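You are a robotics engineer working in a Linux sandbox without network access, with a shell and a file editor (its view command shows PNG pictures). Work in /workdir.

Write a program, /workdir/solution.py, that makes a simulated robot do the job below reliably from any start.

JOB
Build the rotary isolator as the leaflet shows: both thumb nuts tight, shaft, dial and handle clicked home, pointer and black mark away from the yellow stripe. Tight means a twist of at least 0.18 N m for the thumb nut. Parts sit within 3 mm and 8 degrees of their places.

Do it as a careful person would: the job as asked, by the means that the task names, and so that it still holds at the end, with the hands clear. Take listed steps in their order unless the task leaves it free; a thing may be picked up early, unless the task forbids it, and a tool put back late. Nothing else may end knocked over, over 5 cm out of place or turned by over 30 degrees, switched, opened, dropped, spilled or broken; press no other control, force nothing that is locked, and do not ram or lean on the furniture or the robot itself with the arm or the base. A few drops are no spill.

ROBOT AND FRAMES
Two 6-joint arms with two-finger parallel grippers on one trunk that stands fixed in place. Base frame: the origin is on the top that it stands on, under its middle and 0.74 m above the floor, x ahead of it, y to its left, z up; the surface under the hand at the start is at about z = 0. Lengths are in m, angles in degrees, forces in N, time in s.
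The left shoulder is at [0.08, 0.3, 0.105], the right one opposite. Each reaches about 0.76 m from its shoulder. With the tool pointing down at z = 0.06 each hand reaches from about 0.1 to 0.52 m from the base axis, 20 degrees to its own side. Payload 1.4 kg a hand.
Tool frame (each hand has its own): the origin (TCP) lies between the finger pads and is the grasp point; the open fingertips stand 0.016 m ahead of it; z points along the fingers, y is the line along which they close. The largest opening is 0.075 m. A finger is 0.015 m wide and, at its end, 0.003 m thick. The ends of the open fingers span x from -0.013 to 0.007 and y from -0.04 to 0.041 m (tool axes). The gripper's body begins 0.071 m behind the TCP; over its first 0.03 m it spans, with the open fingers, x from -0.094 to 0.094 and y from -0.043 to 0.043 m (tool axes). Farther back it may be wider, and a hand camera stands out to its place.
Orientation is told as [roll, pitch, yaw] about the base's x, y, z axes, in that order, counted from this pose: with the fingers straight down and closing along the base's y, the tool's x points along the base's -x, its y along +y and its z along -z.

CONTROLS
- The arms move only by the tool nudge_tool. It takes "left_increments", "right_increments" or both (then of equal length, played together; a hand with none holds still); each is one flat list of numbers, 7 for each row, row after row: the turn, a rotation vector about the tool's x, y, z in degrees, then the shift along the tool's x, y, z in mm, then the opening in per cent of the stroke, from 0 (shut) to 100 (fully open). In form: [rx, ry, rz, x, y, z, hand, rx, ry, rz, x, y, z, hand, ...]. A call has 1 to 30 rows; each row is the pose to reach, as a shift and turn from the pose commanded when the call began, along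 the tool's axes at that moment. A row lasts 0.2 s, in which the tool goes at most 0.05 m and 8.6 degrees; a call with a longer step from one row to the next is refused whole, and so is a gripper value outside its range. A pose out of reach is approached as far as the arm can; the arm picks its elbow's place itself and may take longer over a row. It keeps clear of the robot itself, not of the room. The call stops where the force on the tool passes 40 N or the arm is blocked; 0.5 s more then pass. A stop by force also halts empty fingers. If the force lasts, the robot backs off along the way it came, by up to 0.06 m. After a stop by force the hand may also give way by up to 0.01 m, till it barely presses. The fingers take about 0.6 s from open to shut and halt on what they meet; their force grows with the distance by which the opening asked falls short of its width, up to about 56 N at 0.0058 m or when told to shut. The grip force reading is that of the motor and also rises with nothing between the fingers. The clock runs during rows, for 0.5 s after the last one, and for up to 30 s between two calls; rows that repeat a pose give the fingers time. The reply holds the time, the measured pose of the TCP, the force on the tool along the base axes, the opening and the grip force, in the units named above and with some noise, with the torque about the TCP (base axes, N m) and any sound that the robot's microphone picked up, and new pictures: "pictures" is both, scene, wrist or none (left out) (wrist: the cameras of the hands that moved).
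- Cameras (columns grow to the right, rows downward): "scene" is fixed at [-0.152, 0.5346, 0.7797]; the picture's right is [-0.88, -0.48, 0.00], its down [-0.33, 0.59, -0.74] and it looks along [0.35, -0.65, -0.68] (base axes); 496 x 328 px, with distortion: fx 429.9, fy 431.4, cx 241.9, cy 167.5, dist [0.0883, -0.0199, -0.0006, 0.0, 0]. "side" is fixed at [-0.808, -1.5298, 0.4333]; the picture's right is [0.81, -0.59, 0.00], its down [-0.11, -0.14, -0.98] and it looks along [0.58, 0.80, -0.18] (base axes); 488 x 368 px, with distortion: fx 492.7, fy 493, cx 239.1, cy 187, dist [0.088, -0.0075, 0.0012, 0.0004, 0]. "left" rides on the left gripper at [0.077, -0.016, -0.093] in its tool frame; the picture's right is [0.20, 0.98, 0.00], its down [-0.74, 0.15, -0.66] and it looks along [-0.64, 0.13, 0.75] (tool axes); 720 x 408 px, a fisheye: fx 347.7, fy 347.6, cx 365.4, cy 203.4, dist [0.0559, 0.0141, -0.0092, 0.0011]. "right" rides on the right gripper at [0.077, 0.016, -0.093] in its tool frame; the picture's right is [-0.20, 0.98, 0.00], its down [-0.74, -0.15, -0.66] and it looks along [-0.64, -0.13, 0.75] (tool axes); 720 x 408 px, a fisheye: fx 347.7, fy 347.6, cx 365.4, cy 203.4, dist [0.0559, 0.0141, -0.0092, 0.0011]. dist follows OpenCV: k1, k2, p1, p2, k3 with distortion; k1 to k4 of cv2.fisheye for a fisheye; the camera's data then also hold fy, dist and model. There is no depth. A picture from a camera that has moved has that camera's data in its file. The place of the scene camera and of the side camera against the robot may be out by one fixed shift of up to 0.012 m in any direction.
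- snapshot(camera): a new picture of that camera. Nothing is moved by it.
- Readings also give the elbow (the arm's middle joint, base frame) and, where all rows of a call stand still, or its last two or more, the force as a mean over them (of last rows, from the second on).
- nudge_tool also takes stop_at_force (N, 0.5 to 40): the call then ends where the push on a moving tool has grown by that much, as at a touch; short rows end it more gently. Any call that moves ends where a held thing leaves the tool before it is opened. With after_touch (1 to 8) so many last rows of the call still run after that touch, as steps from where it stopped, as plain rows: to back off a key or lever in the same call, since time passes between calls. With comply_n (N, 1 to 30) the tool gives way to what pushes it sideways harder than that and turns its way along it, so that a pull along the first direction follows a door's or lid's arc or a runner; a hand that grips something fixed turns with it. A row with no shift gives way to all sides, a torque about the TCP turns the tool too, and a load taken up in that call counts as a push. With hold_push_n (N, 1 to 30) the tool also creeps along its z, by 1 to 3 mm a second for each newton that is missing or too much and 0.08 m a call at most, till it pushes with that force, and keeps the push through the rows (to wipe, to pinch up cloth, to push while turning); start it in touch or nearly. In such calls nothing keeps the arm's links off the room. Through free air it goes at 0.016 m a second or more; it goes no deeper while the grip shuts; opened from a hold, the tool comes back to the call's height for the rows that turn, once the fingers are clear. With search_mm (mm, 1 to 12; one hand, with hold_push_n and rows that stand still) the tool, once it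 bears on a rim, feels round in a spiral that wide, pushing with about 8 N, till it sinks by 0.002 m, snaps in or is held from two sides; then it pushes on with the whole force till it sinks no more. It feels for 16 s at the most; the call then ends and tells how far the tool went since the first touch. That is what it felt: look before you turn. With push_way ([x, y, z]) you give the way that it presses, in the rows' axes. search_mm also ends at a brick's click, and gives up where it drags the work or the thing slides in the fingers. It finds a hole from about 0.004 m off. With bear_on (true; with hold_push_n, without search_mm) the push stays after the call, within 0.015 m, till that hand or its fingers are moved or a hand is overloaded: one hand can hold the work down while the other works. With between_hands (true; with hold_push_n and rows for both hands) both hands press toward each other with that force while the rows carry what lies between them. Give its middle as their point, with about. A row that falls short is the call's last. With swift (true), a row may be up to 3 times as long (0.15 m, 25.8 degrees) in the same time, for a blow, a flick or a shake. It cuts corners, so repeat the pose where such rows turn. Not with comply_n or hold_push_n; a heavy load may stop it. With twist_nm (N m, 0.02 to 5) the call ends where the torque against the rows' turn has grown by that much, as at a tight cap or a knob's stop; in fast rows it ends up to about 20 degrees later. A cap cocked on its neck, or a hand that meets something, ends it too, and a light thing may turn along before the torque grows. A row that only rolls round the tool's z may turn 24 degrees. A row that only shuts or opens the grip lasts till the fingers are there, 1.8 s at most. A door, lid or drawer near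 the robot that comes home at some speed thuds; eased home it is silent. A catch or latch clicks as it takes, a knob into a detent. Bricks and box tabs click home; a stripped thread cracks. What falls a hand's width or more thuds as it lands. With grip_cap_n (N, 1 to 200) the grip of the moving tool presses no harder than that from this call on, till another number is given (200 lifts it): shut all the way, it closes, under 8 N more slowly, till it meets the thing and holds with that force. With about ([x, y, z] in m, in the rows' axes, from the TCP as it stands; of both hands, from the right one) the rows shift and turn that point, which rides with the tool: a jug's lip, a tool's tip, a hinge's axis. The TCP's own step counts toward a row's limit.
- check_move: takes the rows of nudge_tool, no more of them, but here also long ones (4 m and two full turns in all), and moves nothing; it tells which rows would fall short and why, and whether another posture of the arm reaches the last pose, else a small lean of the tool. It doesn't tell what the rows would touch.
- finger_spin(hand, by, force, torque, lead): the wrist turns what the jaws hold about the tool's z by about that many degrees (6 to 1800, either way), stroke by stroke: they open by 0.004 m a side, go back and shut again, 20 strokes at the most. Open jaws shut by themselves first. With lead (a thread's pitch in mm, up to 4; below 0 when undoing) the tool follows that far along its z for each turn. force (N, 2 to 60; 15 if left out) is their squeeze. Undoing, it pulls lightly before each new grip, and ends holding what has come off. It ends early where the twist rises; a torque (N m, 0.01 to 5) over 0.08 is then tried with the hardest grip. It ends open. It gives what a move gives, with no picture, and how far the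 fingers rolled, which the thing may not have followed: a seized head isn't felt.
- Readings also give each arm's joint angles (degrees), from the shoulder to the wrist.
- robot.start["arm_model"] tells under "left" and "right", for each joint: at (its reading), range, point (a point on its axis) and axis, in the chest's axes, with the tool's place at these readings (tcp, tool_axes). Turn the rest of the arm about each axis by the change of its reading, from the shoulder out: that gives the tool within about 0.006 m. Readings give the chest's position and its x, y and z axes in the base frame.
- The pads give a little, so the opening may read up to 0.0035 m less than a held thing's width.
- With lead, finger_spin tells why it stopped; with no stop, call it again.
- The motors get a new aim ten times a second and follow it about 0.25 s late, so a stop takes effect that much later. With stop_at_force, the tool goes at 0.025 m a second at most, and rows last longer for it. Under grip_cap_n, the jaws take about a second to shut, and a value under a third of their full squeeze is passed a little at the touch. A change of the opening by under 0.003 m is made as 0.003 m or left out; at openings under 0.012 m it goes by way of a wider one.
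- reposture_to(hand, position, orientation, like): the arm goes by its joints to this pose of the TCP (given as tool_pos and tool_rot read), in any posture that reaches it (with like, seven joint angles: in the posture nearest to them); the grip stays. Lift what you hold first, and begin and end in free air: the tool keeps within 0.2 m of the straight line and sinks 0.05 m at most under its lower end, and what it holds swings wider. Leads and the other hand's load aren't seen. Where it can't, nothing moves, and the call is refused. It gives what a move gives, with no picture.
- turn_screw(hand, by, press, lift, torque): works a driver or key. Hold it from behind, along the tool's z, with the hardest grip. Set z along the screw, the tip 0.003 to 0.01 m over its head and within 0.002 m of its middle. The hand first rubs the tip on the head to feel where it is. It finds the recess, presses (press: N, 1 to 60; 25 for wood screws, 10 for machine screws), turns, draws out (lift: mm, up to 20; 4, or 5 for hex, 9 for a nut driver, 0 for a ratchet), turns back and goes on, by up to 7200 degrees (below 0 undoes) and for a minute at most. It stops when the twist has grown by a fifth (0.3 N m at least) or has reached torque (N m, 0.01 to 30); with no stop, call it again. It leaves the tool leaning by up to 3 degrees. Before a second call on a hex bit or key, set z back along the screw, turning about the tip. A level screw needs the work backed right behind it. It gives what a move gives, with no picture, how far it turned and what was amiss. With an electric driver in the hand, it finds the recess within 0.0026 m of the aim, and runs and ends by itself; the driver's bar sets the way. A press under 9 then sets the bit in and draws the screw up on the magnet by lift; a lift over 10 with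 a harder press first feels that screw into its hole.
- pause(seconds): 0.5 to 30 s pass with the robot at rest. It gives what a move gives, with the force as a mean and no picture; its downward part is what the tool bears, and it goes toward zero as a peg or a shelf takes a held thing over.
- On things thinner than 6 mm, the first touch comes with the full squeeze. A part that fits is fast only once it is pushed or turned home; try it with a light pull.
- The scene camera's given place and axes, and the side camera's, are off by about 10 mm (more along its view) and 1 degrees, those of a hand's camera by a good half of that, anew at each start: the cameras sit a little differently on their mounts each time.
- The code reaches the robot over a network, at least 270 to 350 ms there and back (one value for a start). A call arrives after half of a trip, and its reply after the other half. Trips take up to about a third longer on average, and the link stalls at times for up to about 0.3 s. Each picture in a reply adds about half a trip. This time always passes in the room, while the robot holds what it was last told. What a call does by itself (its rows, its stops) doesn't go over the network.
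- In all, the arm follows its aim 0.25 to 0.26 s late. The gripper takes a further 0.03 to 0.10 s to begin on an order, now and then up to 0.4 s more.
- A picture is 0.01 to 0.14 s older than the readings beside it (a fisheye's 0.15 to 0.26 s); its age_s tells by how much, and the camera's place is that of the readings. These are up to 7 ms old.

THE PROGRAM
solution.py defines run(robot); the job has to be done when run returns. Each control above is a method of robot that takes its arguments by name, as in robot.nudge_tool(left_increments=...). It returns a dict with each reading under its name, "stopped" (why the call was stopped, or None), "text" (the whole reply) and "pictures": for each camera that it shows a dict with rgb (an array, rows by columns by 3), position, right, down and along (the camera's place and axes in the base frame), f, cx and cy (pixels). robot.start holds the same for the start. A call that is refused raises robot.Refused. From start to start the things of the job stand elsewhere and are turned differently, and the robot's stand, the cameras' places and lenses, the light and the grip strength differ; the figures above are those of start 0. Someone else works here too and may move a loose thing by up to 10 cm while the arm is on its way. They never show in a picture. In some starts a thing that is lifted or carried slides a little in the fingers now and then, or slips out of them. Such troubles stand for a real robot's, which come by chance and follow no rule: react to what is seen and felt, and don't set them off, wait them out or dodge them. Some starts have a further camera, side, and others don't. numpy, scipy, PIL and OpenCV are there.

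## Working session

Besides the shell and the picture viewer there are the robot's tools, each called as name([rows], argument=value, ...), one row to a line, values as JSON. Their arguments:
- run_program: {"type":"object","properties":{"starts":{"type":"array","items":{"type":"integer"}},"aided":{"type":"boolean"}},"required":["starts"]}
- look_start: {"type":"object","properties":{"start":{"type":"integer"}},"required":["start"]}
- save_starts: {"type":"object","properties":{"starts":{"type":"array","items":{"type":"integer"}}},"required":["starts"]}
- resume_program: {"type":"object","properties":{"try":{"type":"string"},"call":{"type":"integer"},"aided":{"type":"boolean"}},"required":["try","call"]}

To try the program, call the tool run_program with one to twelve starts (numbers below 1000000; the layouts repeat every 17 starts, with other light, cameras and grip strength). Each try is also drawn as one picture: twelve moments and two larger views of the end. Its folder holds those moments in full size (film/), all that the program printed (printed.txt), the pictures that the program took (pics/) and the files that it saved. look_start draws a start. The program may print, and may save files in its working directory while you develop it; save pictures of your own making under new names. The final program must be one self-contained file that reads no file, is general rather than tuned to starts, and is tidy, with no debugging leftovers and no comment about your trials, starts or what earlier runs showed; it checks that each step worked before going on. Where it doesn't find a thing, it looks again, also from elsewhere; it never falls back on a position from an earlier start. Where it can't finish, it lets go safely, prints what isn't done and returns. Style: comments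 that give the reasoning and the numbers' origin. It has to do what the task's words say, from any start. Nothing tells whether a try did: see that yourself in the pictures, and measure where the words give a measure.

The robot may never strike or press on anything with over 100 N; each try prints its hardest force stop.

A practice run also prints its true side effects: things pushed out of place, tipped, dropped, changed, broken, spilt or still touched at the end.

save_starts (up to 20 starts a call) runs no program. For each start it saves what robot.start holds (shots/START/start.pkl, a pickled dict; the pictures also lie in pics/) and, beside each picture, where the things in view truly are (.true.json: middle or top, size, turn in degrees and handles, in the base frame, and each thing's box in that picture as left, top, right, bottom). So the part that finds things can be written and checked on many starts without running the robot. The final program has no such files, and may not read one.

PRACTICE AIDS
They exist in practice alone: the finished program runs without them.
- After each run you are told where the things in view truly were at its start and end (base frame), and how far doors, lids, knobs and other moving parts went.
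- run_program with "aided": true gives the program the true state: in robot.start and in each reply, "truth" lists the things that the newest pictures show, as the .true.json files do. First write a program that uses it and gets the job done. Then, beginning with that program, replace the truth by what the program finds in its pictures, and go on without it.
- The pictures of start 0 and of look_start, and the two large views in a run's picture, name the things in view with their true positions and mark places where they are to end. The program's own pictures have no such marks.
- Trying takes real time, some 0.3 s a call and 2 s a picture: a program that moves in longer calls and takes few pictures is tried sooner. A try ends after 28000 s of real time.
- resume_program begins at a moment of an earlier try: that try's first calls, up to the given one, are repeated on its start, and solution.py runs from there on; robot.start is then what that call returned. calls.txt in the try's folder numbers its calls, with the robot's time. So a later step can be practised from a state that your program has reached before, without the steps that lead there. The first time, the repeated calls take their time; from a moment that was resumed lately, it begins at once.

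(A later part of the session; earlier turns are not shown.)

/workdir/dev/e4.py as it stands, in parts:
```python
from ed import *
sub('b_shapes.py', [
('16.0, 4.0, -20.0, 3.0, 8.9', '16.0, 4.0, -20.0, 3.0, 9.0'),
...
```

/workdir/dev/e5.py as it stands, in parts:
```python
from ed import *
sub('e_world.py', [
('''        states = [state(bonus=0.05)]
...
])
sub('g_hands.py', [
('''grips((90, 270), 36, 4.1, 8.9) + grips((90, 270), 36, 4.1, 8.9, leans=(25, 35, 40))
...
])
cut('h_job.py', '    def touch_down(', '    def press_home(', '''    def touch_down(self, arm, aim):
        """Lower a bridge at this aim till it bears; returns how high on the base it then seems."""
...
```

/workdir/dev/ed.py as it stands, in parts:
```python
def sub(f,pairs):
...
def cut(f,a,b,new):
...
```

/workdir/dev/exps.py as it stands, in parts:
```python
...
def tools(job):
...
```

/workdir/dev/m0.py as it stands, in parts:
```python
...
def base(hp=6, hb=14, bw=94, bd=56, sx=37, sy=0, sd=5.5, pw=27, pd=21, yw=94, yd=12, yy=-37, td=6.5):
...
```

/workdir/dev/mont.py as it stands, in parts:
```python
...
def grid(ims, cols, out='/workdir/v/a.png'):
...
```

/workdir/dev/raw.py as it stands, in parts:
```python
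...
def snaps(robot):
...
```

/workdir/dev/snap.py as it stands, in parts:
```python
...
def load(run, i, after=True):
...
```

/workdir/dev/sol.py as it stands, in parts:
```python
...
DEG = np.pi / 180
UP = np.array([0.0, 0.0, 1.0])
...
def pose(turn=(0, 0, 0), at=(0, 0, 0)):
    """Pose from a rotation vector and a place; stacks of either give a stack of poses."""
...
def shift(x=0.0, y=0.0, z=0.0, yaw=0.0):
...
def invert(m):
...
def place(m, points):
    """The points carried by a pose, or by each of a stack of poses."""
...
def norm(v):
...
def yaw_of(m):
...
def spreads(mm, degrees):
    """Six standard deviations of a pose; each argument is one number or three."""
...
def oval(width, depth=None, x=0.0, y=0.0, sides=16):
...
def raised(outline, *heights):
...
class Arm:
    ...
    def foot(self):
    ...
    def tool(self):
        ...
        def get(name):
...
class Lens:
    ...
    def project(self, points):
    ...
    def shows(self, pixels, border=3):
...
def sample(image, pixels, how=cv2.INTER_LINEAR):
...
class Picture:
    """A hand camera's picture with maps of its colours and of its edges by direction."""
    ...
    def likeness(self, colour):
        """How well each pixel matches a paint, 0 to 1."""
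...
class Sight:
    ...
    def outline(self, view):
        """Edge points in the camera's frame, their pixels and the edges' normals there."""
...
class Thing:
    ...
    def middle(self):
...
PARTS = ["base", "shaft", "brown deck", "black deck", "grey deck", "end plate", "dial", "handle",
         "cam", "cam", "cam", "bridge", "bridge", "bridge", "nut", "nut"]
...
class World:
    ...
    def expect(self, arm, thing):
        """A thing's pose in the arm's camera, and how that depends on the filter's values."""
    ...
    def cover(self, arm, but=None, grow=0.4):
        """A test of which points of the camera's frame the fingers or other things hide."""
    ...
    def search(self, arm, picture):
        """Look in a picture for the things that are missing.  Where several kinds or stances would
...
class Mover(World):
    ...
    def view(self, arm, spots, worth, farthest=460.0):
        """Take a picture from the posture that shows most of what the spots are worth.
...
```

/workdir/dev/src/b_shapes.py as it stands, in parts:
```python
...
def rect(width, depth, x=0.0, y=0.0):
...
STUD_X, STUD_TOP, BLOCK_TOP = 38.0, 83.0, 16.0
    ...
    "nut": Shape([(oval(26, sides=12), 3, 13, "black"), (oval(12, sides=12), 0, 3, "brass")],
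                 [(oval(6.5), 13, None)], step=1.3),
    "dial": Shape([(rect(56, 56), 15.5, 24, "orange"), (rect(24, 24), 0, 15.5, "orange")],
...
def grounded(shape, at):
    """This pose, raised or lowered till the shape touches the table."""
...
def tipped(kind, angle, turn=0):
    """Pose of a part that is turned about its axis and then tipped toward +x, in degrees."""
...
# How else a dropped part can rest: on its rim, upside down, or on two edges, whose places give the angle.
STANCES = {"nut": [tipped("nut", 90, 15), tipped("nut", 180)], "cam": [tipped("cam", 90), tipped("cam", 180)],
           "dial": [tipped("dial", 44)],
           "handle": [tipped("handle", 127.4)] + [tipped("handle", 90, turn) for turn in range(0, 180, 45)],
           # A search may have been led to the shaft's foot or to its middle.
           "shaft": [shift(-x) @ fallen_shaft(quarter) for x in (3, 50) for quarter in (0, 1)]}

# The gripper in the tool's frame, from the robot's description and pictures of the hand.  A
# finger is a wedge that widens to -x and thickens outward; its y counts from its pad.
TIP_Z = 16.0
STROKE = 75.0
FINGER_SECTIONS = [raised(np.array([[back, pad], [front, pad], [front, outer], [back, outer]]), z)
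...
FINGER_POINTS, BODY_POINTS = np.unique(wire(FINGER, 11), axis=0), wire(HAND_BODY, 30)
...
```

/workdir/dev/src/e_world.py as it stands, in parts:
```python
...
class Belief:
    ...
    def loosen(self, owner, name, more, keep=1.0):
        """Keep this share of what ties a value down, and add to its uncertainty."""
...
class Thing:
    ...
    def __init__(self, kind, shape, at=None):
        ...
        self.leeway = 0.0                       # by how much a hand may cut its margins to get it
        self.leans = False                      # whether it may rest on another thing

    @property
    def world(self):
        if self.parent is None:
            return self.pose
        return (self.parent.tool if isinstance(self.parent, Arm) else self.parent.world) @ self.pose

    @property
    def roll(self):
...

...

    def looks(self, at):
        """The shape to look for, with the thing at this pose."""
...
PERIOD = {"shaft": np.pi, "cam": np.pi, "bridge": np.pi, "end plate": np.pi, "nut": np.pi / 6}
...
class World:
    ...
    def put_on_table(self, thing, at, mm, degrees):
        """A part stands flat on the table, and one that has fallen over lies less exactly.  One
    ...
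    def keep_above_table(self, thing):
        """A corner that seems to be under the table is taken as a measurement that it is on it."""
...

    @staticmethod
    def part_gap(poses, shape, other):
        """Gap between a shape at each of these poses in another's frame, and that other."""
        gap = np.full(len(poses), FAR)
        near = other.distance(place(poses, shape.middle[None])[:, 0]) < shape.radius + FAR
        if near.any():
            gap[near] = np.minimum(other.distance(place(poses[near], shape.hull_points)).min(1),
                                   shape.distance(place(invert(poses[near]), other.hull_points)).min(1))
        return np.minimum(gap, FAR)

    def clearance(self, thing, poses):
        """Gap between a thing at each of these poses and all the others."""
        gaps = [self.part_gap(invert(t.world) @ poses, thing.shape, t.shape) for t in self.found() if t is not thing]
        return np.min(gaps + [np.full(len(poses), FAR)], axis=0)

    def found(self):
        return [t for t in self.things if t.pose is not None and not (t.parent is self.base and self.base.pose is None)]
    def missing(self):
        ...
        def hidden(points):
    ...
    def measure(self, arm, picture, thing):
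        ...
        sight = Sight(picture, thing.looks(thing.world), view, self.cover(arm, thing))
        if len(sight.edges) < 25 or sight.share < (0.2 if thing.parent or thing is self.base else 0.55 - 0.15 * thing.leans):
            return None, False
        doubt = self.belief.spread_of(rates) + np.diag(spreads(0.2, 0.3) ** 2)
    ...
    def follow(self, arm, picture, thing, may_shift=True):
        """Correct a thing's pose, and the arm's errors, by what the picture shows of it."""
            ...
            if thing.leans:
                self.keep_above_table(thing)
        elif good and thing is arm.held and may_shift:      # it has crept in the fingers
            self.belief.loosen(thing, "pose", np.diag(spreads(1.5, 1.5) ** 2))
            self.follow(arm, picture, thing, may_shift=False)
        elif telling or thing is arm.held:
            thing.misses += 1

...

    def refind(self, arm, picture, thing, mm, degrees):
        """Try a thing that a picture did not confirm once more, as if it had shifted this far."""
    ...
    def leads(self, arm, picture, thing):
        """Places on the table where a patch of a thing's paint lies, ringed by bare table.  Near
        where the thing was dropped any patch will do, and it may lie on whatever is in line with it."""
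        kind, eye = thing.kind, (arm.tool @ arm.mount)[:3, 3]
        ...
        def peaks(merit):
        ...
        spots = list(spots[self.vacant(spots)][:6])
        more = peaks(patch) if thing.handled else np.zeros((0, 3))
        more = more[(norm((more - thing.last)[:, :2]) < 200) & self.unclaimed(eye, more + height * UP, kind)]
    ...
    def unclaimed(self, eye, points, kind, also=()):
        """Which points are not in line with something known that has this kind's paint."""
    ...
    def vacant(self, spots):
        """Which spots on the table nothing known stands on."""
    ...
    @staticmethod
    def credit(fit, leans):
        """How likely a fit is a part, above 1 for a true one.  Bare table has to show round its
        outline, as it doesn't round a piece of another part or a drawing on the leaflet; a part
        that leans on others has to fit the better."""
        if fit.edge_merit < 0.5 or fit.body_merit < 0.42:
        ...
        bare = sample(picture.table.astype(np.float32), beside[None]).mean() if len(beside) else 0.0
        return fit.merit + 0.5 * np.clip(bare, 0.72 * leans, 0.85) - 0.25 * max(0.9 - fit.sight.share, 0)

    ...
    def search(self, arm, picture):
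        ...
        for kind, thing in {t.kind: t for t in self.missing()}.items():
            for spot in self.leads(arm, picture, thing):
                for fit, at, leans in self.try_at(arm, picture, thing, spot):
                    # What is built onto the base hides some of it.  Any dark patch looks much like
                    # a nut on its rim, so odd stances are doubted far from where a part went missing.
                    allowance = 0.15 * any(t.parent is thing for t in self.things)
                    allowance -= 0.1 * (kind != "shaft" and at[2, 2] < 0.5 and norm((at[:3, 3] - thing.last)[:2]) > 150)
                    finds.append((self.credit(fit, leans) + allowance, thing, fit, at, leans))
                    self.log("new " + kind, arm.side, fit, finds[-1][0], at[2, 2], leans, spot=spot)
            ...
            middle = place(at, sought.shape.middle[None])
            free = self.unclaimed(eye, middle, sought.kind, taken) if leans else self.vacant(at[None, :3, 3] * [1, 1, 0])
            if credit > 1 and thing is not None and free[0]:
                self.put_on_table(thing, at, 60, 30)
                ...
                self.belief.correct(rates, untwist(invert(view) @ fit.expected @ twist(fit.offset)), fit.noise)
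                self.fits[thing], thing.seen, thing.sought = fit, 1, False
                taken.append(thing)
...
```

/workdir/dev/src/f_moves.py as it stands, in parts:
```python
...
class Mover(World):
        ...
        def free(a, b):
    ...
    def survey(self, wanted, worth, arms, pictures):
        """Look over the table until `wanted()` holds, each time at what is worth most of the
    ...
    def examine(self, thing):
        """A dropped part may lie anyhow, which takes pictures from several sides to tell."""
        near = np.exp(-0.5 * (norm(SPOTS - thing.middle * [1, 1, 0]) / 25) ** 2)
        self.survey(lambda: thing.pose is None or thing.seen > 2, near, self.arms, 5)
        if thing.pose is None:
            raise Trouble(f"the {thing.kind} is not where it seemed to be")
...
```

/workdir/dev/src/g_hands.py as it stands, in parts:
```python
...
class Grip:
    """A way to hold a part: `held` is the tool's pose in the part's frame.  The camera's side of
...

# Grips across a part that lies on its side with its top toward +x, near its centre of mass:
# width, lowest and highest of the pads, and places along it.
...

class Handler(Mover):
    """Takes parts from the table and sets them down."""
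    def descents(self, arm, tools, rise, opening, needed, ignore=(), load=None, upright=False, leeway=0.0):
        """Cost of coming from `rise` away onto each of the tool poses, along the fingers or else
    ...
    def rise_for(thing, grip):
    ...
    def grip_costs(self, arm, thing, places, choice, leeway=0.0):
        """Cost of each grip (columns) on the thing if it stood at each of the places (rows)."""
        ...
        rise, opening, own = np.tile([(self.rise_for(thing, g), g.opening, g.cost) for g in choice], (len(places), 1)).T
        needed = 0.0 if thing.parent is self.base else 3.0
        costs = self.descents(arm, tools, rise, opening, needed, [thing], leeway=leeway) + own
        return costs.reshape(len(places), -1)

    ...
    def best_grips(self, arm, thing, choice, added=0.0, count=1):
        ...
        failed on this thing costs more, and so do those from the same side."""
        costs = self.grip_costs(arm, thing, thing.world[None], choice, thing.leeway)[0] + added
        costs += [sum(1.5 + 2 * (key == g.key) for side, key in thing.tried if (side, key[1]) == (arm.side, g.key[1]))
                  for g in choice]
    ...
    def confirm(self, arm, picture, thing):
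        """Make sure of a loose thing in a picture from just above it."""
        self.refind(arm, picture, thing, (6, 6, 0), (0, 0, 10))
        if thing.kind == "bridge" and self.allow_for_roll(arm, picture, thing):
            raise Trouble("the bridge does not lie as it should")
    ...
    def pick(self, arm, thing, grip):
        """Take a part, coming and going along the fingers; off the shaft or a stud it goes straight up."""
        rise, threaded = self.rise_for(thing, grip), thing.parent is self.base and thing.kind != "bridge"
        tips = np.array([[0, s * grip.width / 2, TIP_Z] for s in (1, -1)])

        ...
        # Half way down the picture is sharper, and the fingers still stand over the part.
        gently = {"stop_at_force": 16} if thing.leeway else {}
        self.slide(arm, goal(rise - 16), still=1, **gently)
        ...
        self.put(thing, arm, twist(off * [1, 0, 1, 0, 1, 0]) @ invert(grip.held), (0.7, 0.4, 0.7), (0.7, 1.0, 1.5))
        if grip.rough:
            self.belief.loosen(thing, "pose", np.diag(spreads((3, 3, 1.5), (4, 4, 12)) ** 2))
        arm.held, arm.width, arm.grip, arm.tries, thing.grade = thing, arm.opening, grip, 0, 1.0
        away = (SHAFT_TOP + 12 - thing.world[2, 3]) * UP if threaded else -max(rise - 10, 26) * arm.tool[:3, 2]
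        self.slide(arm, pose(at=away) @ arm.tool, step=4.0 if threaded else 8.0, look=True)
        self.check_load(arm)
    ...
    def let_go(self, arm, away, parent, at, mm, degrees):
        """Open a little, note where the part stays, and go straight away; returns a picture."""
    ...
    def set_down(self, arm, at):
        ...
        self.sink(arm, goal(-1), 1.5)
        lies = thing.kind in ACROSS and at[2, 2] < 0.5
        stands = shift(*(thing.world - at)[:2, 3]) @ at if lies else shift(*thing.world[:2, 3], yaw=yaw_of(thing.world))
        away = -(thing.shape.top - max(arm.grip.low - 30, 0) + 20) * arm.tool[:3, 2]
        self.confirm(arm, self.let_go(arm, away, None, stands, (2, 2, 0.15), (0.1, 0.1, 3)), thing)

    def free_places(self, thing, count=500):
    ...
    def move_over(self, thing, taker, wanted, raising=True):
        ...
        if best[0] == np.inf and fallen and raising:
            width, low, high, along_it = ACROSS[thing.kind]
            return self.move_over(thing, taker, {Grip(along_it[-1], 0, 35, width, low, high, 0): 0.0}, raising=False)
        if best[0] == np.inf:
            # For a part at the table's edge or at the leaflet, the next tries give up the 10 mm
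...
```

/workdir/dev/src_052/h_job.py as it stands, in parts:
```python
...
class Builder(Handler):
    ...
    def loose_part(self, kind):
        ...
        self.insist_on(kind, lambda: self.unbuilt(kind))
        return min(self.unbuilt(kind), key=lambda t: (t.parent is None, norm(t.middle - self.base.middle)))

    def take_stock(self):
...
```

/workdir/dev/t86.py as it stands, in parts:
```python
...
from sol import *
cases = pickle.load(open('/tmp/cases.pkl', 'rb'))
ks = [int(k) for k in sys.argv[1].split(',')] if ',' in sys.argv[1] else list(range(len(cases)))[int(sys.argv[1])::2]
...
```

```bash
cd /workdir/dev; export OMP_NUM_THREADS=1; cat > t87.py <<'EOF'
"""crops of dropped parts, centred by a search"""
import pickle, sys, snap, rec, mont
from sol import *
cases = pickle.load(open('/tmp/cases.pkl', 'rb')); rec.OUT[0] = open('/tmp/s.txt', 'w'); ims = []
for k in map(int, sys.argv[1].split(',')):
    c = cases[k]; best = None
    for i in c['pics'][:3]:
        job, arm, data = snap.load(c['run'], i); job.surveyed = True; job.fits = {}
        prev = snap.snaps(c['run'])[c['pics'][0] - 1][3]['things']
        n = next((j for j, t in enumerate(prev) if t[1] and t[1][0] == 'arm'), None)
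        if n is None: continue
        thing = job.things[n]
        for t in job.things: t.taken_from = None; t.leans = False
        thing.pose, thing.parent, thing.taken_from, thing.last = None, None, pose(), c['at']
        job.missing = lambda: [thing] * (thing.pose is None)
        job.search(arm, Picture(data))
        if thing.pose is None: continue
        p = place(invert(arm.tool @ arm.mount), thing.middle[None]); u, v = arm.lens.project(p)[0].astype(int)
        r = int((thing.shape.radius * 1.3 + 6) * 348 / norm(p)[0])
        im = np.pad(data['rgb'], ((300, 300), (300, 300), (0, 0)))[v + 300 - r:v + 300 + r, u + 300 - r:u + 300 + r][::-1, ::-1]
        im = np.ascontiguousarray(cv2.resize(im, (130, 130), interpolation=cv2.INTER_CUBIC))
        cv2.putText(im, f"{k} t{np.arccos(thing.pose[2,2].clip(-1,1))/DEG:.0f} r{norm(p)[0]:.0f}", (2, 12), 0, 0.42, (255, 0, 0), 1); ims.append(im)
mont.grid(ims, 10)
EOF
python t87.py 3,6,22,25,39,47,57,69,89,91,96,97,103,111,112,140,55,13,115,86,76,67,126,129,147,36,60
```

```text
(no output)
```

View /workdir/v/a.png

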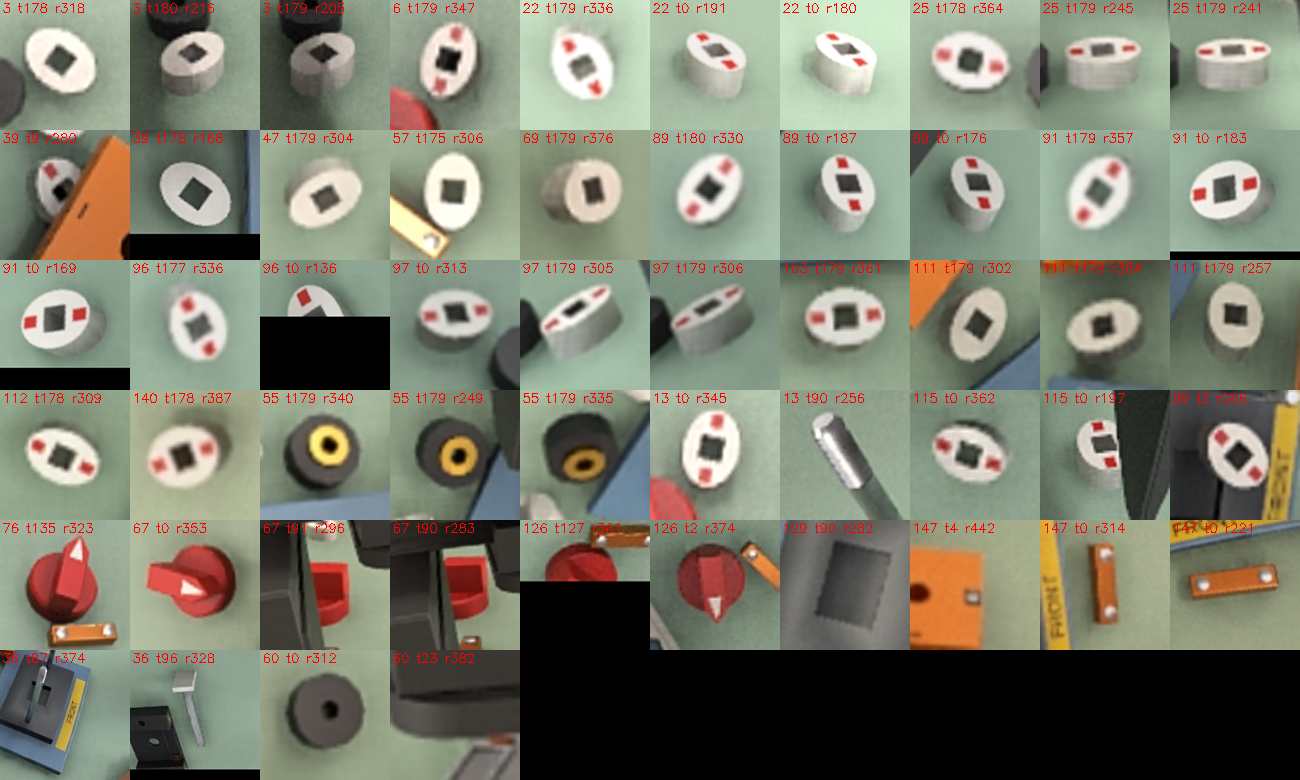

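```bash
cd /workdir/dev; sed -n '1,/^class Fit/p' src/d_picture.py; cat fk.sh
```

```text
# --------------------------------------------------------------------------- pictures

class Lens:
    """OpenCV's fisheye model of a hand camera."""

    def __init__(self, data):
        self.focal, self.centre = np.array([data["f"], data["fy"]]), np.array([data["cx"], data["cy"]])
        self.k, self.size = np.array(data["dist"]), np.array(data["rgb"].shape[1::-1])

    def stretch(self, angle):
        a2, k = angle * angle, self.k
        return 1 + a2 * (k[0] + a2 * (k[1] + a2 * (k[2] + a2 * k[3])))

    def project(self, points):
        radius = np.hypot(points[..., 0], points[..., 1]) + 1e-9
        angle = np.minimum(np.arctan2(radius, points[..., 2]), 1.5)
        return points[..., :2] * (angle * self.stretch(angle) / radius)[..., None] * self.focal + self.centre

    def rays(self, pixels):
        flat = (np.asarray(pixels, float) - self.centre) / self.focal
        angle = radius = norm(flat) + 1e-9
        for _ in range(6):
            angle = radius / self.stretch(angle)
        return np.concatenate([flat * (np.sin(angle) / radius)[..., None], np.cos(angle)[..., None]], -1)

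    def shows(self, pixels, border=3):
        return ((pixels > border) & (pixels < self.size - 1 - border)).all(-1)


# A colour is the logarithms of red/green, blue/green and brightness, less those of the table
# nearby, which takes out light and colour cast.  Listed are middle and spread of each paint.
COLOURS = {
    "white": ((0.20, 0.15, 0.15), (0.14, 0.14, 0.35)), "grey": ((0.17, 0.18, -0.15), (0.14, 0.14, 0.35)),
    "black": ((0.17, 0.16, -1.00), (0.16, 0.16, 0.45)), "ink": ((0.30, 0.10, -0.70), (0.25, 0.25, 0.80)),
    "brown": ((0.60, -0.10, -0.60), (0.22, 0.22, 0.50)), "red": ((1.15, 0.15, -0.55), (0.50, 0.20, 0.55)),
    "orange": ((0.75, -0.75, -0.30), (0.28, 0.45, 0.55)), "copper": ((0.75, -0.60, -0.40), (0.35, 0.45, 0.70)),
    "blue": ((-0.10, 0.40, -0.25), (0.18, 0.18, 0.45)), "yellow": ((0.35, -0.80, -0.20), (0.20, 0.40, 0.50)),
    "rivet": ((0.25, 0.10, 0.10), (0.20, 0.20, 0.60)), "brass": ((0.40, -0.50, -0.50), (0.30, 0.40, 0.80)),
    "any": ((0, 0, 0), (9, 9, 9)),
}
PAD = 100                                       # pixels round the maps, for shifted look-ups
EDGE_WAYS = 8


def sample(image, pixels, how=cv2.INTER_LINEAR):
    pixels = pixels.astype(np.float32)
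    return cv2.remap(image, pixels[..., 0], pixels[..., 1], how, borderMode=cv2.BORDER_REPLICATE)


class Picture:
    """A hand camera's picture with maps of its colours and of its edges by direction."""

    def __init__(self, data):
        self.lens, self.rgb = Lens(data), data["rgb"].astype(np.float32)
        smooth = cv2.GaussianBlur(self.rgb, (0, 0), 0.8)
        logs = np.log(smooth + 12)
        tint, light = logs[..., ::2] - logs[..., 1:2], logs.mean(2)
        # Under any cast the table has some 20 % more green than it has red and blue.
        green = (tint.sum(2) < -0.2) & (np.abs(tint[..., 0] - tint[..., 1]) < 0.45) & (light > 4.3)
        tint -= np.median(tint[green], axis=0) if green.sum() > 500 else -0.2
        self.table = (norm(tint) < 0.11) & (light > 3.9)
        weight = cv2.resize(self.table.astype(np.float32), None, fx=0.125, fy=0.125, interpolation=cv2.INTER_AREA)
        lit = cv2.resize(light * self.table, weight.shape[::-1], interpolation=cv2.INTER_AREA)
        usual = lit.sum() / (weight.sum() + 1e-6)
        nearby = (cv2.GaussianBlur(lit, (0, 0), 4) + 0.02 * usual) / (cv2.GaussianBlur(weight, (0, 0), 4) + 0.02)
        self.colours = np.dstack([tint, light - cv2.resize(nearby, light.shape[::-1])])
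        gx, gy = cv2.Sobel(smooth, -1, 1, 0) / 8, cv2.Sobel(smooth, -1, 0, 1) / 8
        xx, xy, yy = (gx * gx).sum(2), (gx * gy).sum(2), (gy * gy).sum(2)
        self.layers = {}
        ways = np.arange(EDGE_WAYS) * np.pi / EDGE_WAYS
        across = [np.sqrt(np.maximum(c * c * xx + 2 * c * s * xy + s * s * yy, 0))
                  for c, s in zip(np.cos(ways).tolist(), np.sin(ways).tolist())]
        for k in range(EDGE_WAYS):
            sharp = cv2.dilate(np.maximum(across[k] - across[k - EDGE_WAYS // 2], 0), np.ones((2, 2)))
            self.layers[k] = np.pad(sharp / (sharp + 5), PAD, constant_values=0.2)

    def likeness(self, colour):
        """How well each pixel matches a paint, 0 to 1."""
        if colour not in self.layers:
            middle, spread = np.float32(COLOURS[colour])
            off = (((self.colours - middle) / spread) ** 2).sum(2)
            self.layers[colour] = np.pad(~self.table / (1 + (off / 3) ** 2), PAD, constant_values=0.3)
        return self.layers[colour][PAD:-PAD, PAD:-PAD]

    def look_up(self, keys, pixels, shifts):
        """Mean of the named maps at the pixels, for each shift of them all."""
        width = self.rgb.shape[1] + 2 * PAD
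        cells, moves = (pixels.round().astype(int) + PAD) @ [1, width], shifts @ [1, width]
        total = np.zeros(len(shifts))
        for key in np.unique(keys).tolist():
            if key not in self.layers:
                self.likeness(key)
            total += self.layers[key].ravel()[cells[keys == key, None] + moves].sum(0)
        return total / max(len(keys), 1)

    def edges_near(self, pixels, normals, reach):
        """Offset along each normal to the likeliest edge within reach, and its contrast."""
        steps = np.arange(-reach - 1.5, reach + 1.51, 0.5)
        line = pixels[:, None] + steps[:, None] * normals[:, None]
        beside = normals[:, None, ::-1] * [-1, 1]
        profile = sum(sample(self.rgb, line + a * beside, cv2.INTER_CUBIC) for a in (-1.5, -0.5, 0.5, 1.5)) / 4
        slope = norm(profile[:, 3:] + profile[:, 2:-1] - profile[:, 1:-2] - profile[:, :-3]) / 2
        steps = (steps[3:] + steps[:-3]) / 2
        peak = (slope[:, 1:-1] >= slope[:, 2:]) & (slope[:, 1:-1] > slope[:, :-2])
        merit = peak * np.sqrt(slope[:, 1:-1]) * np.exp(-0.5 * (steps[1:-1] / (0.6 * reach)) ** 2)
        best, row = merit.argmax(1) + 1, np.arange(len(pixels))
        a, b, c = slope[row, best - 1], slope[row, best], slope[row, best + 1]
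        found = merit.max(1) > 0
        return found * (steps[best] + 0.25 * (a - c) / np.minimum(a - 2 * b + c, -1e-6)), found * b


class Sight:
    """What a picture should show of a shape that stands at `view` in the camera's frame.
    `hidden` tells which points of that frame other things cover."""

    def __init__(self, picture, shape, view, hidden, most=500):
        self.picture, self.shape, self.view, self.hidden = picture, shape, view, hidden
        eye = invert(view)[:3, 3]
        edges, skin = shape.edges_seen_from(eye), shape.skin_seen_from(eye)
        skin = skin[shape.skin_colours[skin] != "steel"]        # steel mirrors what is round it
        edges = edges[::len(edges) // most + 1]
        skin = skin[shape.marked[skin] | (np.arange(len(skin)) % (2 * len(skin) // most + 1) == 0)]
        points = place(view, np.vstack([shape.points[edges], shape.skin[skin]]))
        clear = picture.lens.shows(picture.lens.project(points))
        clear[clear] = ~hidden(points[clear])
        self.edges, self.skin = edges[clear[:len(edges)]], skin[clear[len(edges):]]
        self.share, self.shows_marks = len(self.edges) / max(len(edges), 1), shape.marked[self.skin].sum() > 3

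    def outline(self, view):
        """Edge points in the camera's frame, their pixels and the edges' normals there."""
        points = place(view, self.shape.points[self.edges])
        pixels = self.picture.lens.project(points)
        way = self.picture.lens.project(points + 0.1 * self.shape.ways[self.edges] @ view[:3, :3].T) - pixels
        return points, pixels, way[:, ::-1] * [1, -1] / (norm(way)[:, None] + 1e-9)

    def merits(self, view, shifts):
        """Agreement of edges, of the body's colour and of the marks, for each shift in pixels."""
        picture, shape, limit = self.picture, self.shape, self.picture.lens.size - 1
        _, pixels, normals = self.outline(view)
        ways = (np.arctan2(normals[:, 1], normals[:, 0]) * EDGE_WAYS / np.pi).round().astype(int) % EDGE_WAYS
        edges = picture.look_up(ways, pixels.clip(0, limit), shifts)
        pixels = picture.lens.project(place(view, shape.skin[self.skin])).clip(0, limit)
        colours, marked = shape.skin_colours[self.skin], shape.marked[self.skin]
        body = picture.look_up(colours[~marked], pixels[~marked], shifts) if (~marked).sum() > 3 else edges + 0.1
        marks = picture.look_up(colours[marked], pixels[marked], shifts) if self.shows_marks else 0.8 * body
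        return edges, body, marks

    def slide(self, view, reach):
        """The best of the views shifted across the picture by up to `reach` pixels, with its merit."""
        best, reach = np.zeros(2, int), min(int(reach), PAD - 5)
        for span, step in ((reach, 3), (2, 1)) if reach > 6 else ((reach, 1),):
            line = np.arange(-(span // step), span // step + 1) * step
            shifts = best + np.stack(np.meshgrid(line, line), -1).reshape(-1, 2)
            edges, body, marks = self.merits(view, shifts)
            merit = 0.5 * edges + 0.35 * body + 0.15 * marks
            best = shifts[merit.argmax()]
        middle = self.outline(view)[1].mean(0)
        a, b = self.picture.lens.rays([middle, middle + best])
        moved = pose(at=(b - a) * norm(place(view, self.shape.points[self.edges]).mean(0))) @ view
        return merit.max(), moved

    def rates(self, view, points, pixels, directions):
        """Motion of the pixels along these directions for each part of a twist of the shape."""
        project = self.picture.lens.project
        pull = np.stack([((project(points + 0.01 * a) - pixels) * directions).sum(1) / 0.01 for a in view[:3, :3].T], 1)
        return np.c_[pull, np.cross(self.shape.points[self.edges], pull)]


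class Fit:
#!/bin/bash
cd /workdir/dev; bash build.sh; export OMP_NUM_THREADS=1 OPENBLAS_NUM_THREADS=1
for r in ${@:-028_start30 028_start31 028_start32 028_start33 028_start34 028_start35 028_start36 027_start20 028_start38 028_start39 028_start40 028_start46 027_start24 027_start25 027_start26 027_start27 027_start28}; do echo $r/ck_e.pkl; done | timeout 570 xargs -P2 -n1 python fake.py 2>&1 | grep -vE '^    |^Traceback' | sed -E 's/(brown|black|grey |bridg|end p|handl|shaft|cam|nut|dial)://g; s#/ck_e.pkl##' | cut -c1-200 | uniq | head -40
```

```bash
cd /workdir/dev; export OMP_NUM_THREADS=1; cat > t88.py <<'EOF'
"""colour on top of loose cams and nuts"""
import glob, sys, snap, rec, mont, pickle
from sol import *
PTS = {'cam': ('red', raised(np.array([(x, s * y) for x in (-0.7, 0.7) for y in (8.6, 10.2) for s in (1, -1)]), 11)), 'nut': ('yellow', raised(oval(9.3, sides=12), 13))}
out = []
for d in sorted(glob.glob('/workdir/runs/053_*'))[int(sys.argv[1])::2]:
    run = d.split('/')[-1]
    for i, (k, data, b, a) in enumerate(snap.snaps(run)):
        idx = [j for j in range(16) if PARTS[j] in PTS and a['things'][j][1] is None and a['things'][j][0] is not None and a['things'][j][2] > b['things'][j][2] and a['things'][j][0][2, 2] > 0.9]
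        if not idx or i < 8: continue
        job, arm, data = snap.load(run, i); pic = Picture(data)
        for j in idx:
            t = job.things[j]; view = job.expect(arm, t)[0]; paint, pts = PTS[t.kind]; p = place(view, pts); px = arm.lens.project(p)
            ok = arm.lens.shows(px) & ~job.cover(arm, t)(p)
            if ok.sum() < 4: continue
            v = [sample(pic.likeness(c).astype(np.float32), px[ok][None]).mean() for c in (paint, 'white' if t.kind == 'cam' else 'black', 'brass')]
            col = sample(pic.colours.astype(np.float32), px[ok][None])[0].mean(0)
            up = view[:3, 2] @ -view[:3, 3] / norm(view[:3, 3])
            u, w = px.mean(0).astype(int); r = int(20 * 348 / norm(p[0])); im = np.pad(data['rgb'], ((300, 300), (300, 300), (0, 0)))[w + 300 - r:w + 300 + r, u + 300 - r:u + 300 + r]
            out.append((t.kind, run, i, j, norm(p[0]), up, ok.sum(), v, col, cv2.resize(im, (70, 70))))
pickle.dump(out, open(f'/tmp/top{sys.argv[1]}.pkl', 'wb'))
EOF
(timeout 400 python t88.py 0 & timeout 400 python t88.py 1; wait); cat > /tmp/a.py <<'EOF'
import pickle, numpy as np, cv2, mont
np.set_printoptions(precision=2, suppress=True, linewidth=200)
o = pickle.load(open('/tmp/top0.pkl','rb')) + pickle.load(open('/tmp/top1.pkl','rb'))
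ims = []
for kind in ('cam', 'nut'):
    a = [x for x in o if x[0] == kind]
    key = (lambda x: x[8][0]) if kind == 'cam' else (lambda x: x[8][1])
    a.sort(key=key); print(kind, len(a), np.percentile([key(x) for x in a], [1, 5, 10, 25, 50, 75, 95]))
    for x in (a[:200:2] if kind == 'cam' else a[:40]):
        im = np.ascontiguousarray(x[9]); cv2.putText(im, f"{key(x):.2f} {x[4]:.0f}", (0, 9), 0, 0.33, (0, 0, 255), 1); cv2.putText(im, f"{x[7][0]:.2f} {x[7][1]:.2f}", (0, 67), 0, 0.33, (255, 0, 0), 1); ims.append(im)
mont.grid(ims, 20)
EOF
PYTHONPATH=. python /tmp/a.py
```

```text
Traceback (most recent call last):
  File "/tmp/a.py", line 1, in <module>
    import pickle, numpy as np, cv2, mont
ModuleNotFoundError: No module named 'cv2'
```

View /workdir/v/a.png

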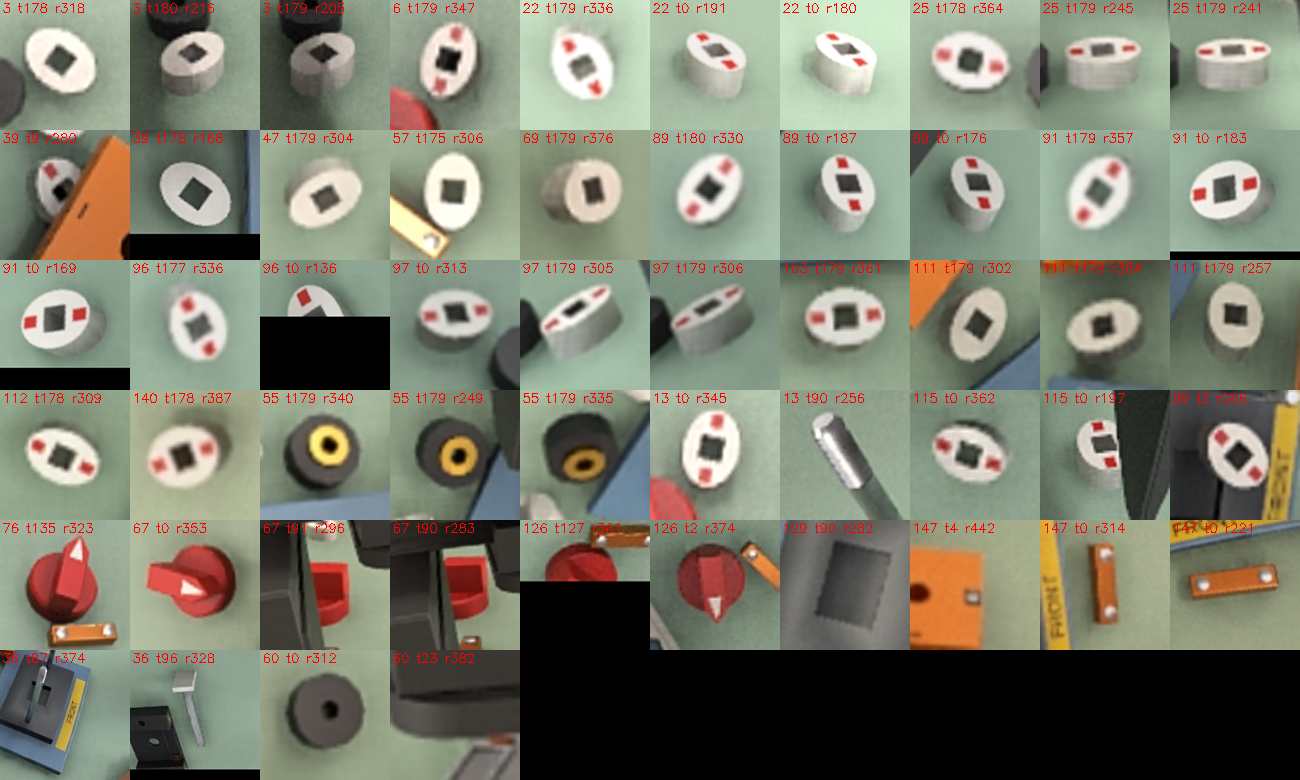

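```bash
cd /workdir/dev; export OMP_NUM_THREADS=1; cp /tmp/a.py t89.py; python t89.py
```

```text
cam 692 [0.14 0.23 0.36 0.54 0.72 1.06 1.3 ]
nut 529 [0.08 0.1  0.11 0.12 0.13 0.14 0.16]
```

View /workdir/v/a.png

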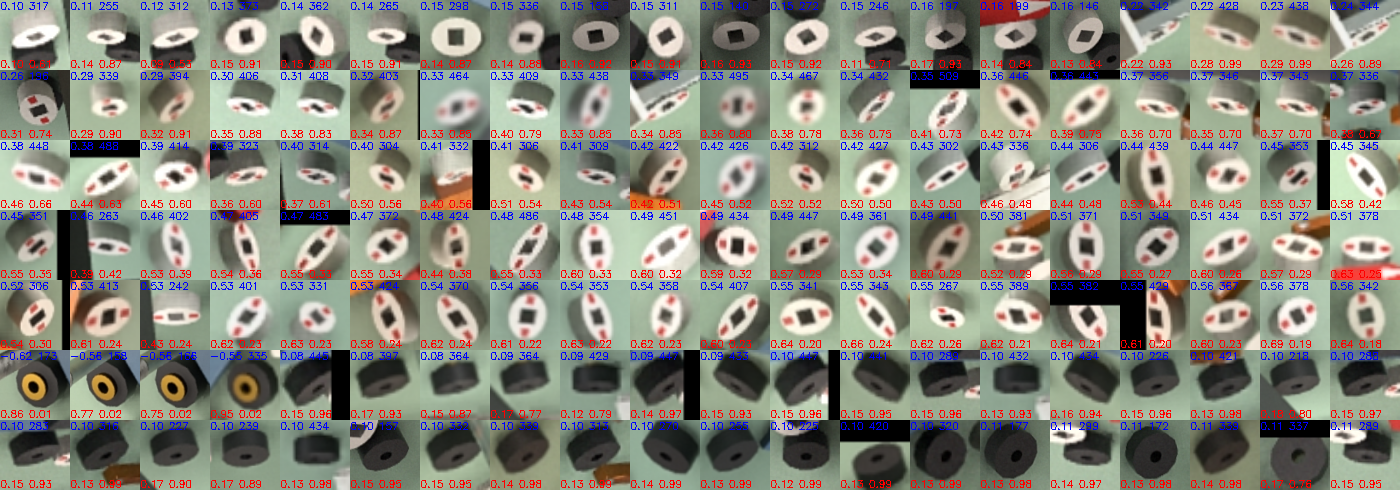

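```bash
cd /workdir/dev; export OMP_NUM_THREADS=1; cat > e9.py <<'EOF'
from ed import *
sub('b_shapes.py', [
("""                 [(oval(6.5), 13, None)], step=1.3),""", """                 [(oval(6.5), 13, None)], step=1.3, holes_below=[(oval(6.5), 0)]),"""),
('''STANCES = {"nut": [tipped("nut", 90, 15), tipped("nut", 180)], "cam": [tipped("cam", 90), tipped("cam", 180)],
           "dial": [tipped("dial", 44)],''', '''STANCES = {"nut": [tipped("nut", 90, 15), tipped("nut", 180)], "cam": [tipped("cam", 90)], "dial": [tipped("dial", 44)],'''),
('''for x in (3, 50) for quarter in (0, 1)]}
''', '''for x in (3, 50) for quarter in (0, 1)]}
# Upside down, a cam or a nut has much the same outline.  Listed are a paint, where on top to look
# for it, and whether it shows there when the part is upright: a cam's marks do, a nut's collar doesn't.
TOP_PAINT = {"cam": ("red", np.vstack([rect(1.4, 1.6, 0, y) for y in (-9.4, 9.4)]), True),
             "nut": ("yellow", oval(9.3, sides=12), False)}
'''),
])
sub('e_world.py', [
("""        self.leans = False                      # whether it may rest on another thing
""", """        self.leans = False                      # whether it may rest on another thing
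        self.searches = 0                       # pictures that it has been searched for in vain
"""),
("""    def looks(self, at):""", """    @property
    def elusive(self):
        \"\"\"Dropped, and not to be seen lying by itself.\"\"\"
        return self.handled and self.searches > 2

    def looks(self, at):"""),
("""        if len(sight.edges) < 25 or sight.share < (0.2 if thing.parent or thing is self.base else 0.55 - 0.15 * thing.leans):
""", """        least = 0.2 if thing.parent or thing is self.base else 0.4 if thing.leans else 0.55
        if len(sight.edges) < 25 or sight.share < least:
"""),
("""                self.keep_above_table(thing)
""", """                self.keep_above_table(thing)
            if may_shift and self.turned_over(thing, fit):
                thing.pose = thing.pose @ shift(z=thing.shape.top) @ pose((np.pi, 0, 0))
                self.put_on_table(thing, thing.pose, 3, 10)
                self.follow(arm, picture, thing, may_shift=False)
"""),
("""    def refind(self, arm,""", """    @staticmethod
    def turned_over(thing, fit):
        \"\"\"Whether a close picture shows that a dropped cam or nut lies the other way up than was thought.\"\"\"
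        if thing.kind not in TOP_PAINT or thing.parent or not thing.handled or abs(thing.pose[2, 2]) < 0.9:
            return False
        (paint, spots, when_upright), picture = TOP_PAINT[thing.kind], fit.sight.picture
        upright = thing.pose[2, 2] > 0
        points = place(fit.view, raised(spots, thing.shape.top * upright))
        pixels = picture.lens.project(points)
        clear = picture.lens.shows(pixels) & ~fit.sight.hidden(points) & (norm(points) < 260)
        if clear.sum() < 4:
            return False
        shows = np.percentile(sample(picture.likeness(paint).astype(np.float32), pixels[None, clear]), 75) > 0.3
        return (shows == when_upright) != upright

    def refind(self, arm,"""),
('''ringed by bare table.  Near
        where the thing was dropped any patch will do, and it may lie on whatever is in line with it."""''',
 '''ringed by bare table.  For an
        elusive thing any patch near where it fell will do, and it may lie on whatever is in line with that."""'''),
("more = peaks(patch) if thing.handled else", "more = peaks(patch) if thing.elusive else"),
("    def credit(fit, leans):", "    def credit(fit, lenient):"),
('''on the leaflet; a part
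        that leans on others has to fit the better."""''', '''on the leaflet; if that
        is waived, the part has to fit the better."""'''),
("0.72 * leans, 0.85)", "0.72 * lenient, 0.85)"),
("""            for spot in self.leads(arm, picture, thing):""", """            thing.searches += 1
            for spot in self.leads(arm, picture, thing):"""),
("""                    # What is built onto the base hides some of it.  Any dark patch looks much like
                    # a nut on its rim, so odd stances are doubted far from where a part went missing.
""", """                    # What is built onto the base hides some of it.  Any dark patch looks much like a
                    # nut on its rim, so odd stances are doubted, most of all far from where a part fell.
                    far = norm((at[:3, 3] - thing.last)[:2]) > 150
"""),
("""                    allowance -= 0.1 * (kind != "shaft" and at[2, 2] < 0.5 and norm((at[:3, 3] - thing.last)[:2]) > 150)
                    finds.append((self.credit(fit, leans) + allowance, thing, fit, at, leans))""",
"""                    allowance -= (0.02 + 0.1 * far) * (kind != "shaft" and at[2, 2] < 0.9)
                    finds.append((self.credit(fit, leans and thing.elusive) + allowance, thing, fit, at, leans))"""),
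("""            free = self.unclaimed(eye, middle, sought.kind, taken) if leans else self.vacant(at[None, :3, 3] * [1, 1, 0])
            if credit > 1 and thing is not None and free[0]:""",
"""            free = self.unclaimed(eye, middle, sought.kind, taken) if leans else self.vacant(middle * [1, 1, 0])
            if credit > 1 and thing is not None and free[0]:"""),
("self.fits[thing], thing.seen, thing.sought = fit, 1, False", "self.fits[thing], thing.seen, thing.sought = fit, 1, False"),
])
sub('f_moves.py', [
("""        self.survey(lambda: thing.pose is None or thing.seen > 2, near, self.arms, 5)
""", """        self.survey(lambda: thing.pose is None or thing.seen > 2, near, self.arms, 5)
"""),
])
cut('g_hands.py', '# Grips across a part that lies on its side', 'class Handler', '''# A part that has fallen over is held across this width, at one of these heights up its axis.  The
# hand would meet the table before a short part is upright, so that is let go at a slant, in degrees,
# at which its centre of mass is 12 degrees or more over the edge of its foot.
ACROSS = {"shaft": (7.6, (33, 53, 70), 0), "nut": (25.2, (8,), 35), "cam": (26, (5.5,), 35), "handle": (38, (6,), 45)}


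def grips_on_fallen(thing, raising):
    """Grips to stand a fallen part up, or else to lay it elsewhere.  For the first the hand leans
    to the part's top, and ends leaning the other way.  That turns it too little for a part that
    is upside down, so such a one is first laid on its rim."""
    (width, heights, slant), shape, top = ACROSS[thing.kind], thing.shape, thing.pose[:3, 2]
    tilt, found = np.arccos(top[2].clip(-1, 1)) / DEG, []
    ways, turns = [np.arctan2(top[1], top[0])], [tilt - slant] if raising else [0]
    if tilt > 150:
        ways = yaw_of(thing.pose) + np.arange(0, 2 * np.pi - 0.01, PERIOD.get(thing.kind, np.pi))
        turns = [] if raising else [tilt - 104, 0]
    for way, turn in itertools.product(ways, turns):
        lying = invert(shift(*thing.middle[:2], yaw=way)) @ thing.pose      # with its top toward +x
        lands = grounded(shape, pose((0, -turn * DEG, 0)) @ lying)
        if raising:
            lands = shift(yaw=-yaw_of(pose((0, -tilt * DEG, 0)) @ lying)) @ lands
        leans = range(20, 50, 5) if turn else (-35, -25, -12, 0, 12, 25, 35, 45)
        for (x, _, z), lean, side in itertools.product(place(lying, np.outer(heights, UP)), leans, (1, -1)):
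            grip = Grip(x, 90 - 90 * side, side * lean, width, max(z - 6, 2.5), z + 6, 6 * (not turn))
            grip.tool = grip.held = invert(lying) @ grip.tool
            grip.lands, grip.rough, grip.opening = lands, True, width + 12.5
            grip.low = shape.top - 15           # so that the hand comes from 37 mm away
            if place(lands @ grip.held, BODY_POINTS)[:, 2].min() > 8:
                found.append(grip)
    return found


''')
sub('g_hands.py', [
("""        needed = 0.0 if thing.parent is self.base else 3.0
        costs = self.descents(arm, tools, rise, opening, needed, [thing], leeway=leeway) + own
        return costs.reshape(len(places), -1)""",
"""        needed = 0.0 if thing.parent is self.base else 3 - leeway / 6
        costs = self.descents(arm, tools, rise, opening, needed, [thing], leeway=leeway) + own
        # With a part that lies tilted, the lower finger could meet the table.
        tips = tools[:, 2, 3] + TIP_Z * tools[:, 2, 2] - np.abs(tools[:, 2, 1]) * opening / 2
        return np.where(tips < 1.5, np.inf, costs).reshape(len(places), -1)"""),
("""        self.refind(arm, picture, thing, (6, 6, 0), (0, 0, 10))
""", """        self.refind(arm, picture, thing, (6, 6, 4 * thing.leans), (8 * thing.leans, 8 * thing.leans, 10))
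"""),
('''        """Take a part, coming and going along the fingers; off the shaft or a stud it goes straight up."""
        rise, threaded = self.rise_for(thing, grip), thing.parent is self.base and thing.kind != "bridge"
''', '''        """Take a part, coming and going along the fingers.  One that leans on another goes straight
        up, and one that is or may be on the shaft or a stud does so till it is clear of them."""
        rise, leans = self.rise_for(thing, grip), thing.leans
        among = leans and thing.middle[2] > BLOCK_TOP and norm((thing.middle - self.base.middle)[:2]) < 45
        threaded = among or thing.parent is self.base and thing.kind != "bridge"
'''),
("""        gently = {"stop_at_force": 16} if thing.leeway else {}""", """        gently = {"stop_at_force": 16} if thing.leeway or leans else {}"""),
("""        if grip.rough:
            self.belief.loosen(thing, "pose", np.diag(spreads((3, 3, 1.5)""", """        if grip.rough or leans:
            self.belief.loosen(thing, "pose", np.diag(spreads((3, 3, 1.5)"""),
("""        away = (SHAFT_TOP + 12 - thing.world[2, 3]) * UP if threaded else -max(rise - 10, 26) * arm.tool[:3, 2]
""", """        away = max(rise - 10, 26) * (UP if leans else -arm.tool[:3, 2])
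        away = (SHAFT_TOP + 12 - thing.world[2, 3]) * UP if threaded else away
"""),
("""        lies = thing.kind in ACROSS and at[2, 2] < 0.5
        stands = shift(*(thing.world - at)[:2, 3]) @ at if lies else shift(*thing.world[:2, 3], yaw=yaw_of(thing.world))
        away = -(thing.shape.top - max(arm.grip.low - 30, 0) + 20) * arm.tool[:3, 2]
        self.confirm(arm, self.let_go(arm, away, None, stands, (2, 2, 0.15), (0.1, 0.1, 3)), thing)
""", """        stays = shift(*thing.world[:2, 3], yaw=yaw_of(thing.world)), (2, 2, 0.15), (0.1, 0.1, 3)
        if thing.kind in ACROSS and at[2, 2] < 0.5:
            stays = shift(*(thing.world - at)[:2, 3]) @ at, (2, 2, 1.5), 7
        away = -(thing.shape.top - max(arm.grip.low - 30, 0) + 20) * arm.tool[:3, 2]
        self.confirm(arm, self.let_go(arm, away, None, *stays), thing)
"""),
("""            width, low, high, along_it = ACROSS[thing.kind]
            return self.move_over(thing, taker, {Grip(along_it[-1], 0, 35, width, low, high, 0): 0.0}, raising=False)
""", """            width, heights, _ = ACROSS[thing.kind]
            to_raise = Grip(heights[-1] - thing.shape.middle[2], 0, 35, width, max(width / 2 - 6, 2.5), width / 2 + 6, 0)
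            return self.move_over(thing, taker, {to_raise: 0.0}, raising=False)
"""),
("""        costs = self.grip_costs(arm, thing, thing.world[None], choice, thing.leeway)[0] + added
""", """        if not choice:
            return []
        costs = self.grip_costs(arm, thing, thing.world[None], choice, thing.leeway)[0] + added
"""),
])
sub('h_job.py', [
("""        return min(self.unbuilt(kind), key=lambda t: (t.parent is None, norm(t.middle - self.base.middle)))
""", """        thing = min(self.unbuilt(kind), key=lambda t: (t.parent is None, norm(t.middle - self.base.middle)))
        if thing.parent is None and (thing.leans or thing.pose[2, 2] < 0.99):
            self.examine(thing)
        return thing
"""),
])
EOF
python e9.py; bash build.sh; grep -n "searches\|\.sought" src/*.py; grep -n "def lose" -A8 src/g_hands.py
```

```text
src/e_world.py:61:        self.parent, self.seen, self.misses, self.tried, self.sought = None, 0, 0, [], False
src/e_world.py:67:        self.searches = 0                       # pictures that it has been searched for in vain
src/e_world.py:92:        return self.handled and self.searches > 2
src/e_world.py:536:            thing.searches += 1
src/e_world.py:554:                self.fits[thing], thing.seen, thing.sought = fit, 1, False
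src/h_job.py:89:            if thing.pose is None and not thing.sought:
src/h_job.py:90:                thing.sought = True
227:    def lose(self, thing):
228-        """Note that a thing is not where it was thought to be."""
229-        for arm in self.arms:
230-            if arm.held is thing:
231-                arm.held = None
232-        thing.last, thing.parent, thing.pose = thing.world[:3, 3], None, None
233-
234-    def confirm(self, arm, picture, thing):
235-        """Make sure of a loose thing in a picture from just above it."""
```

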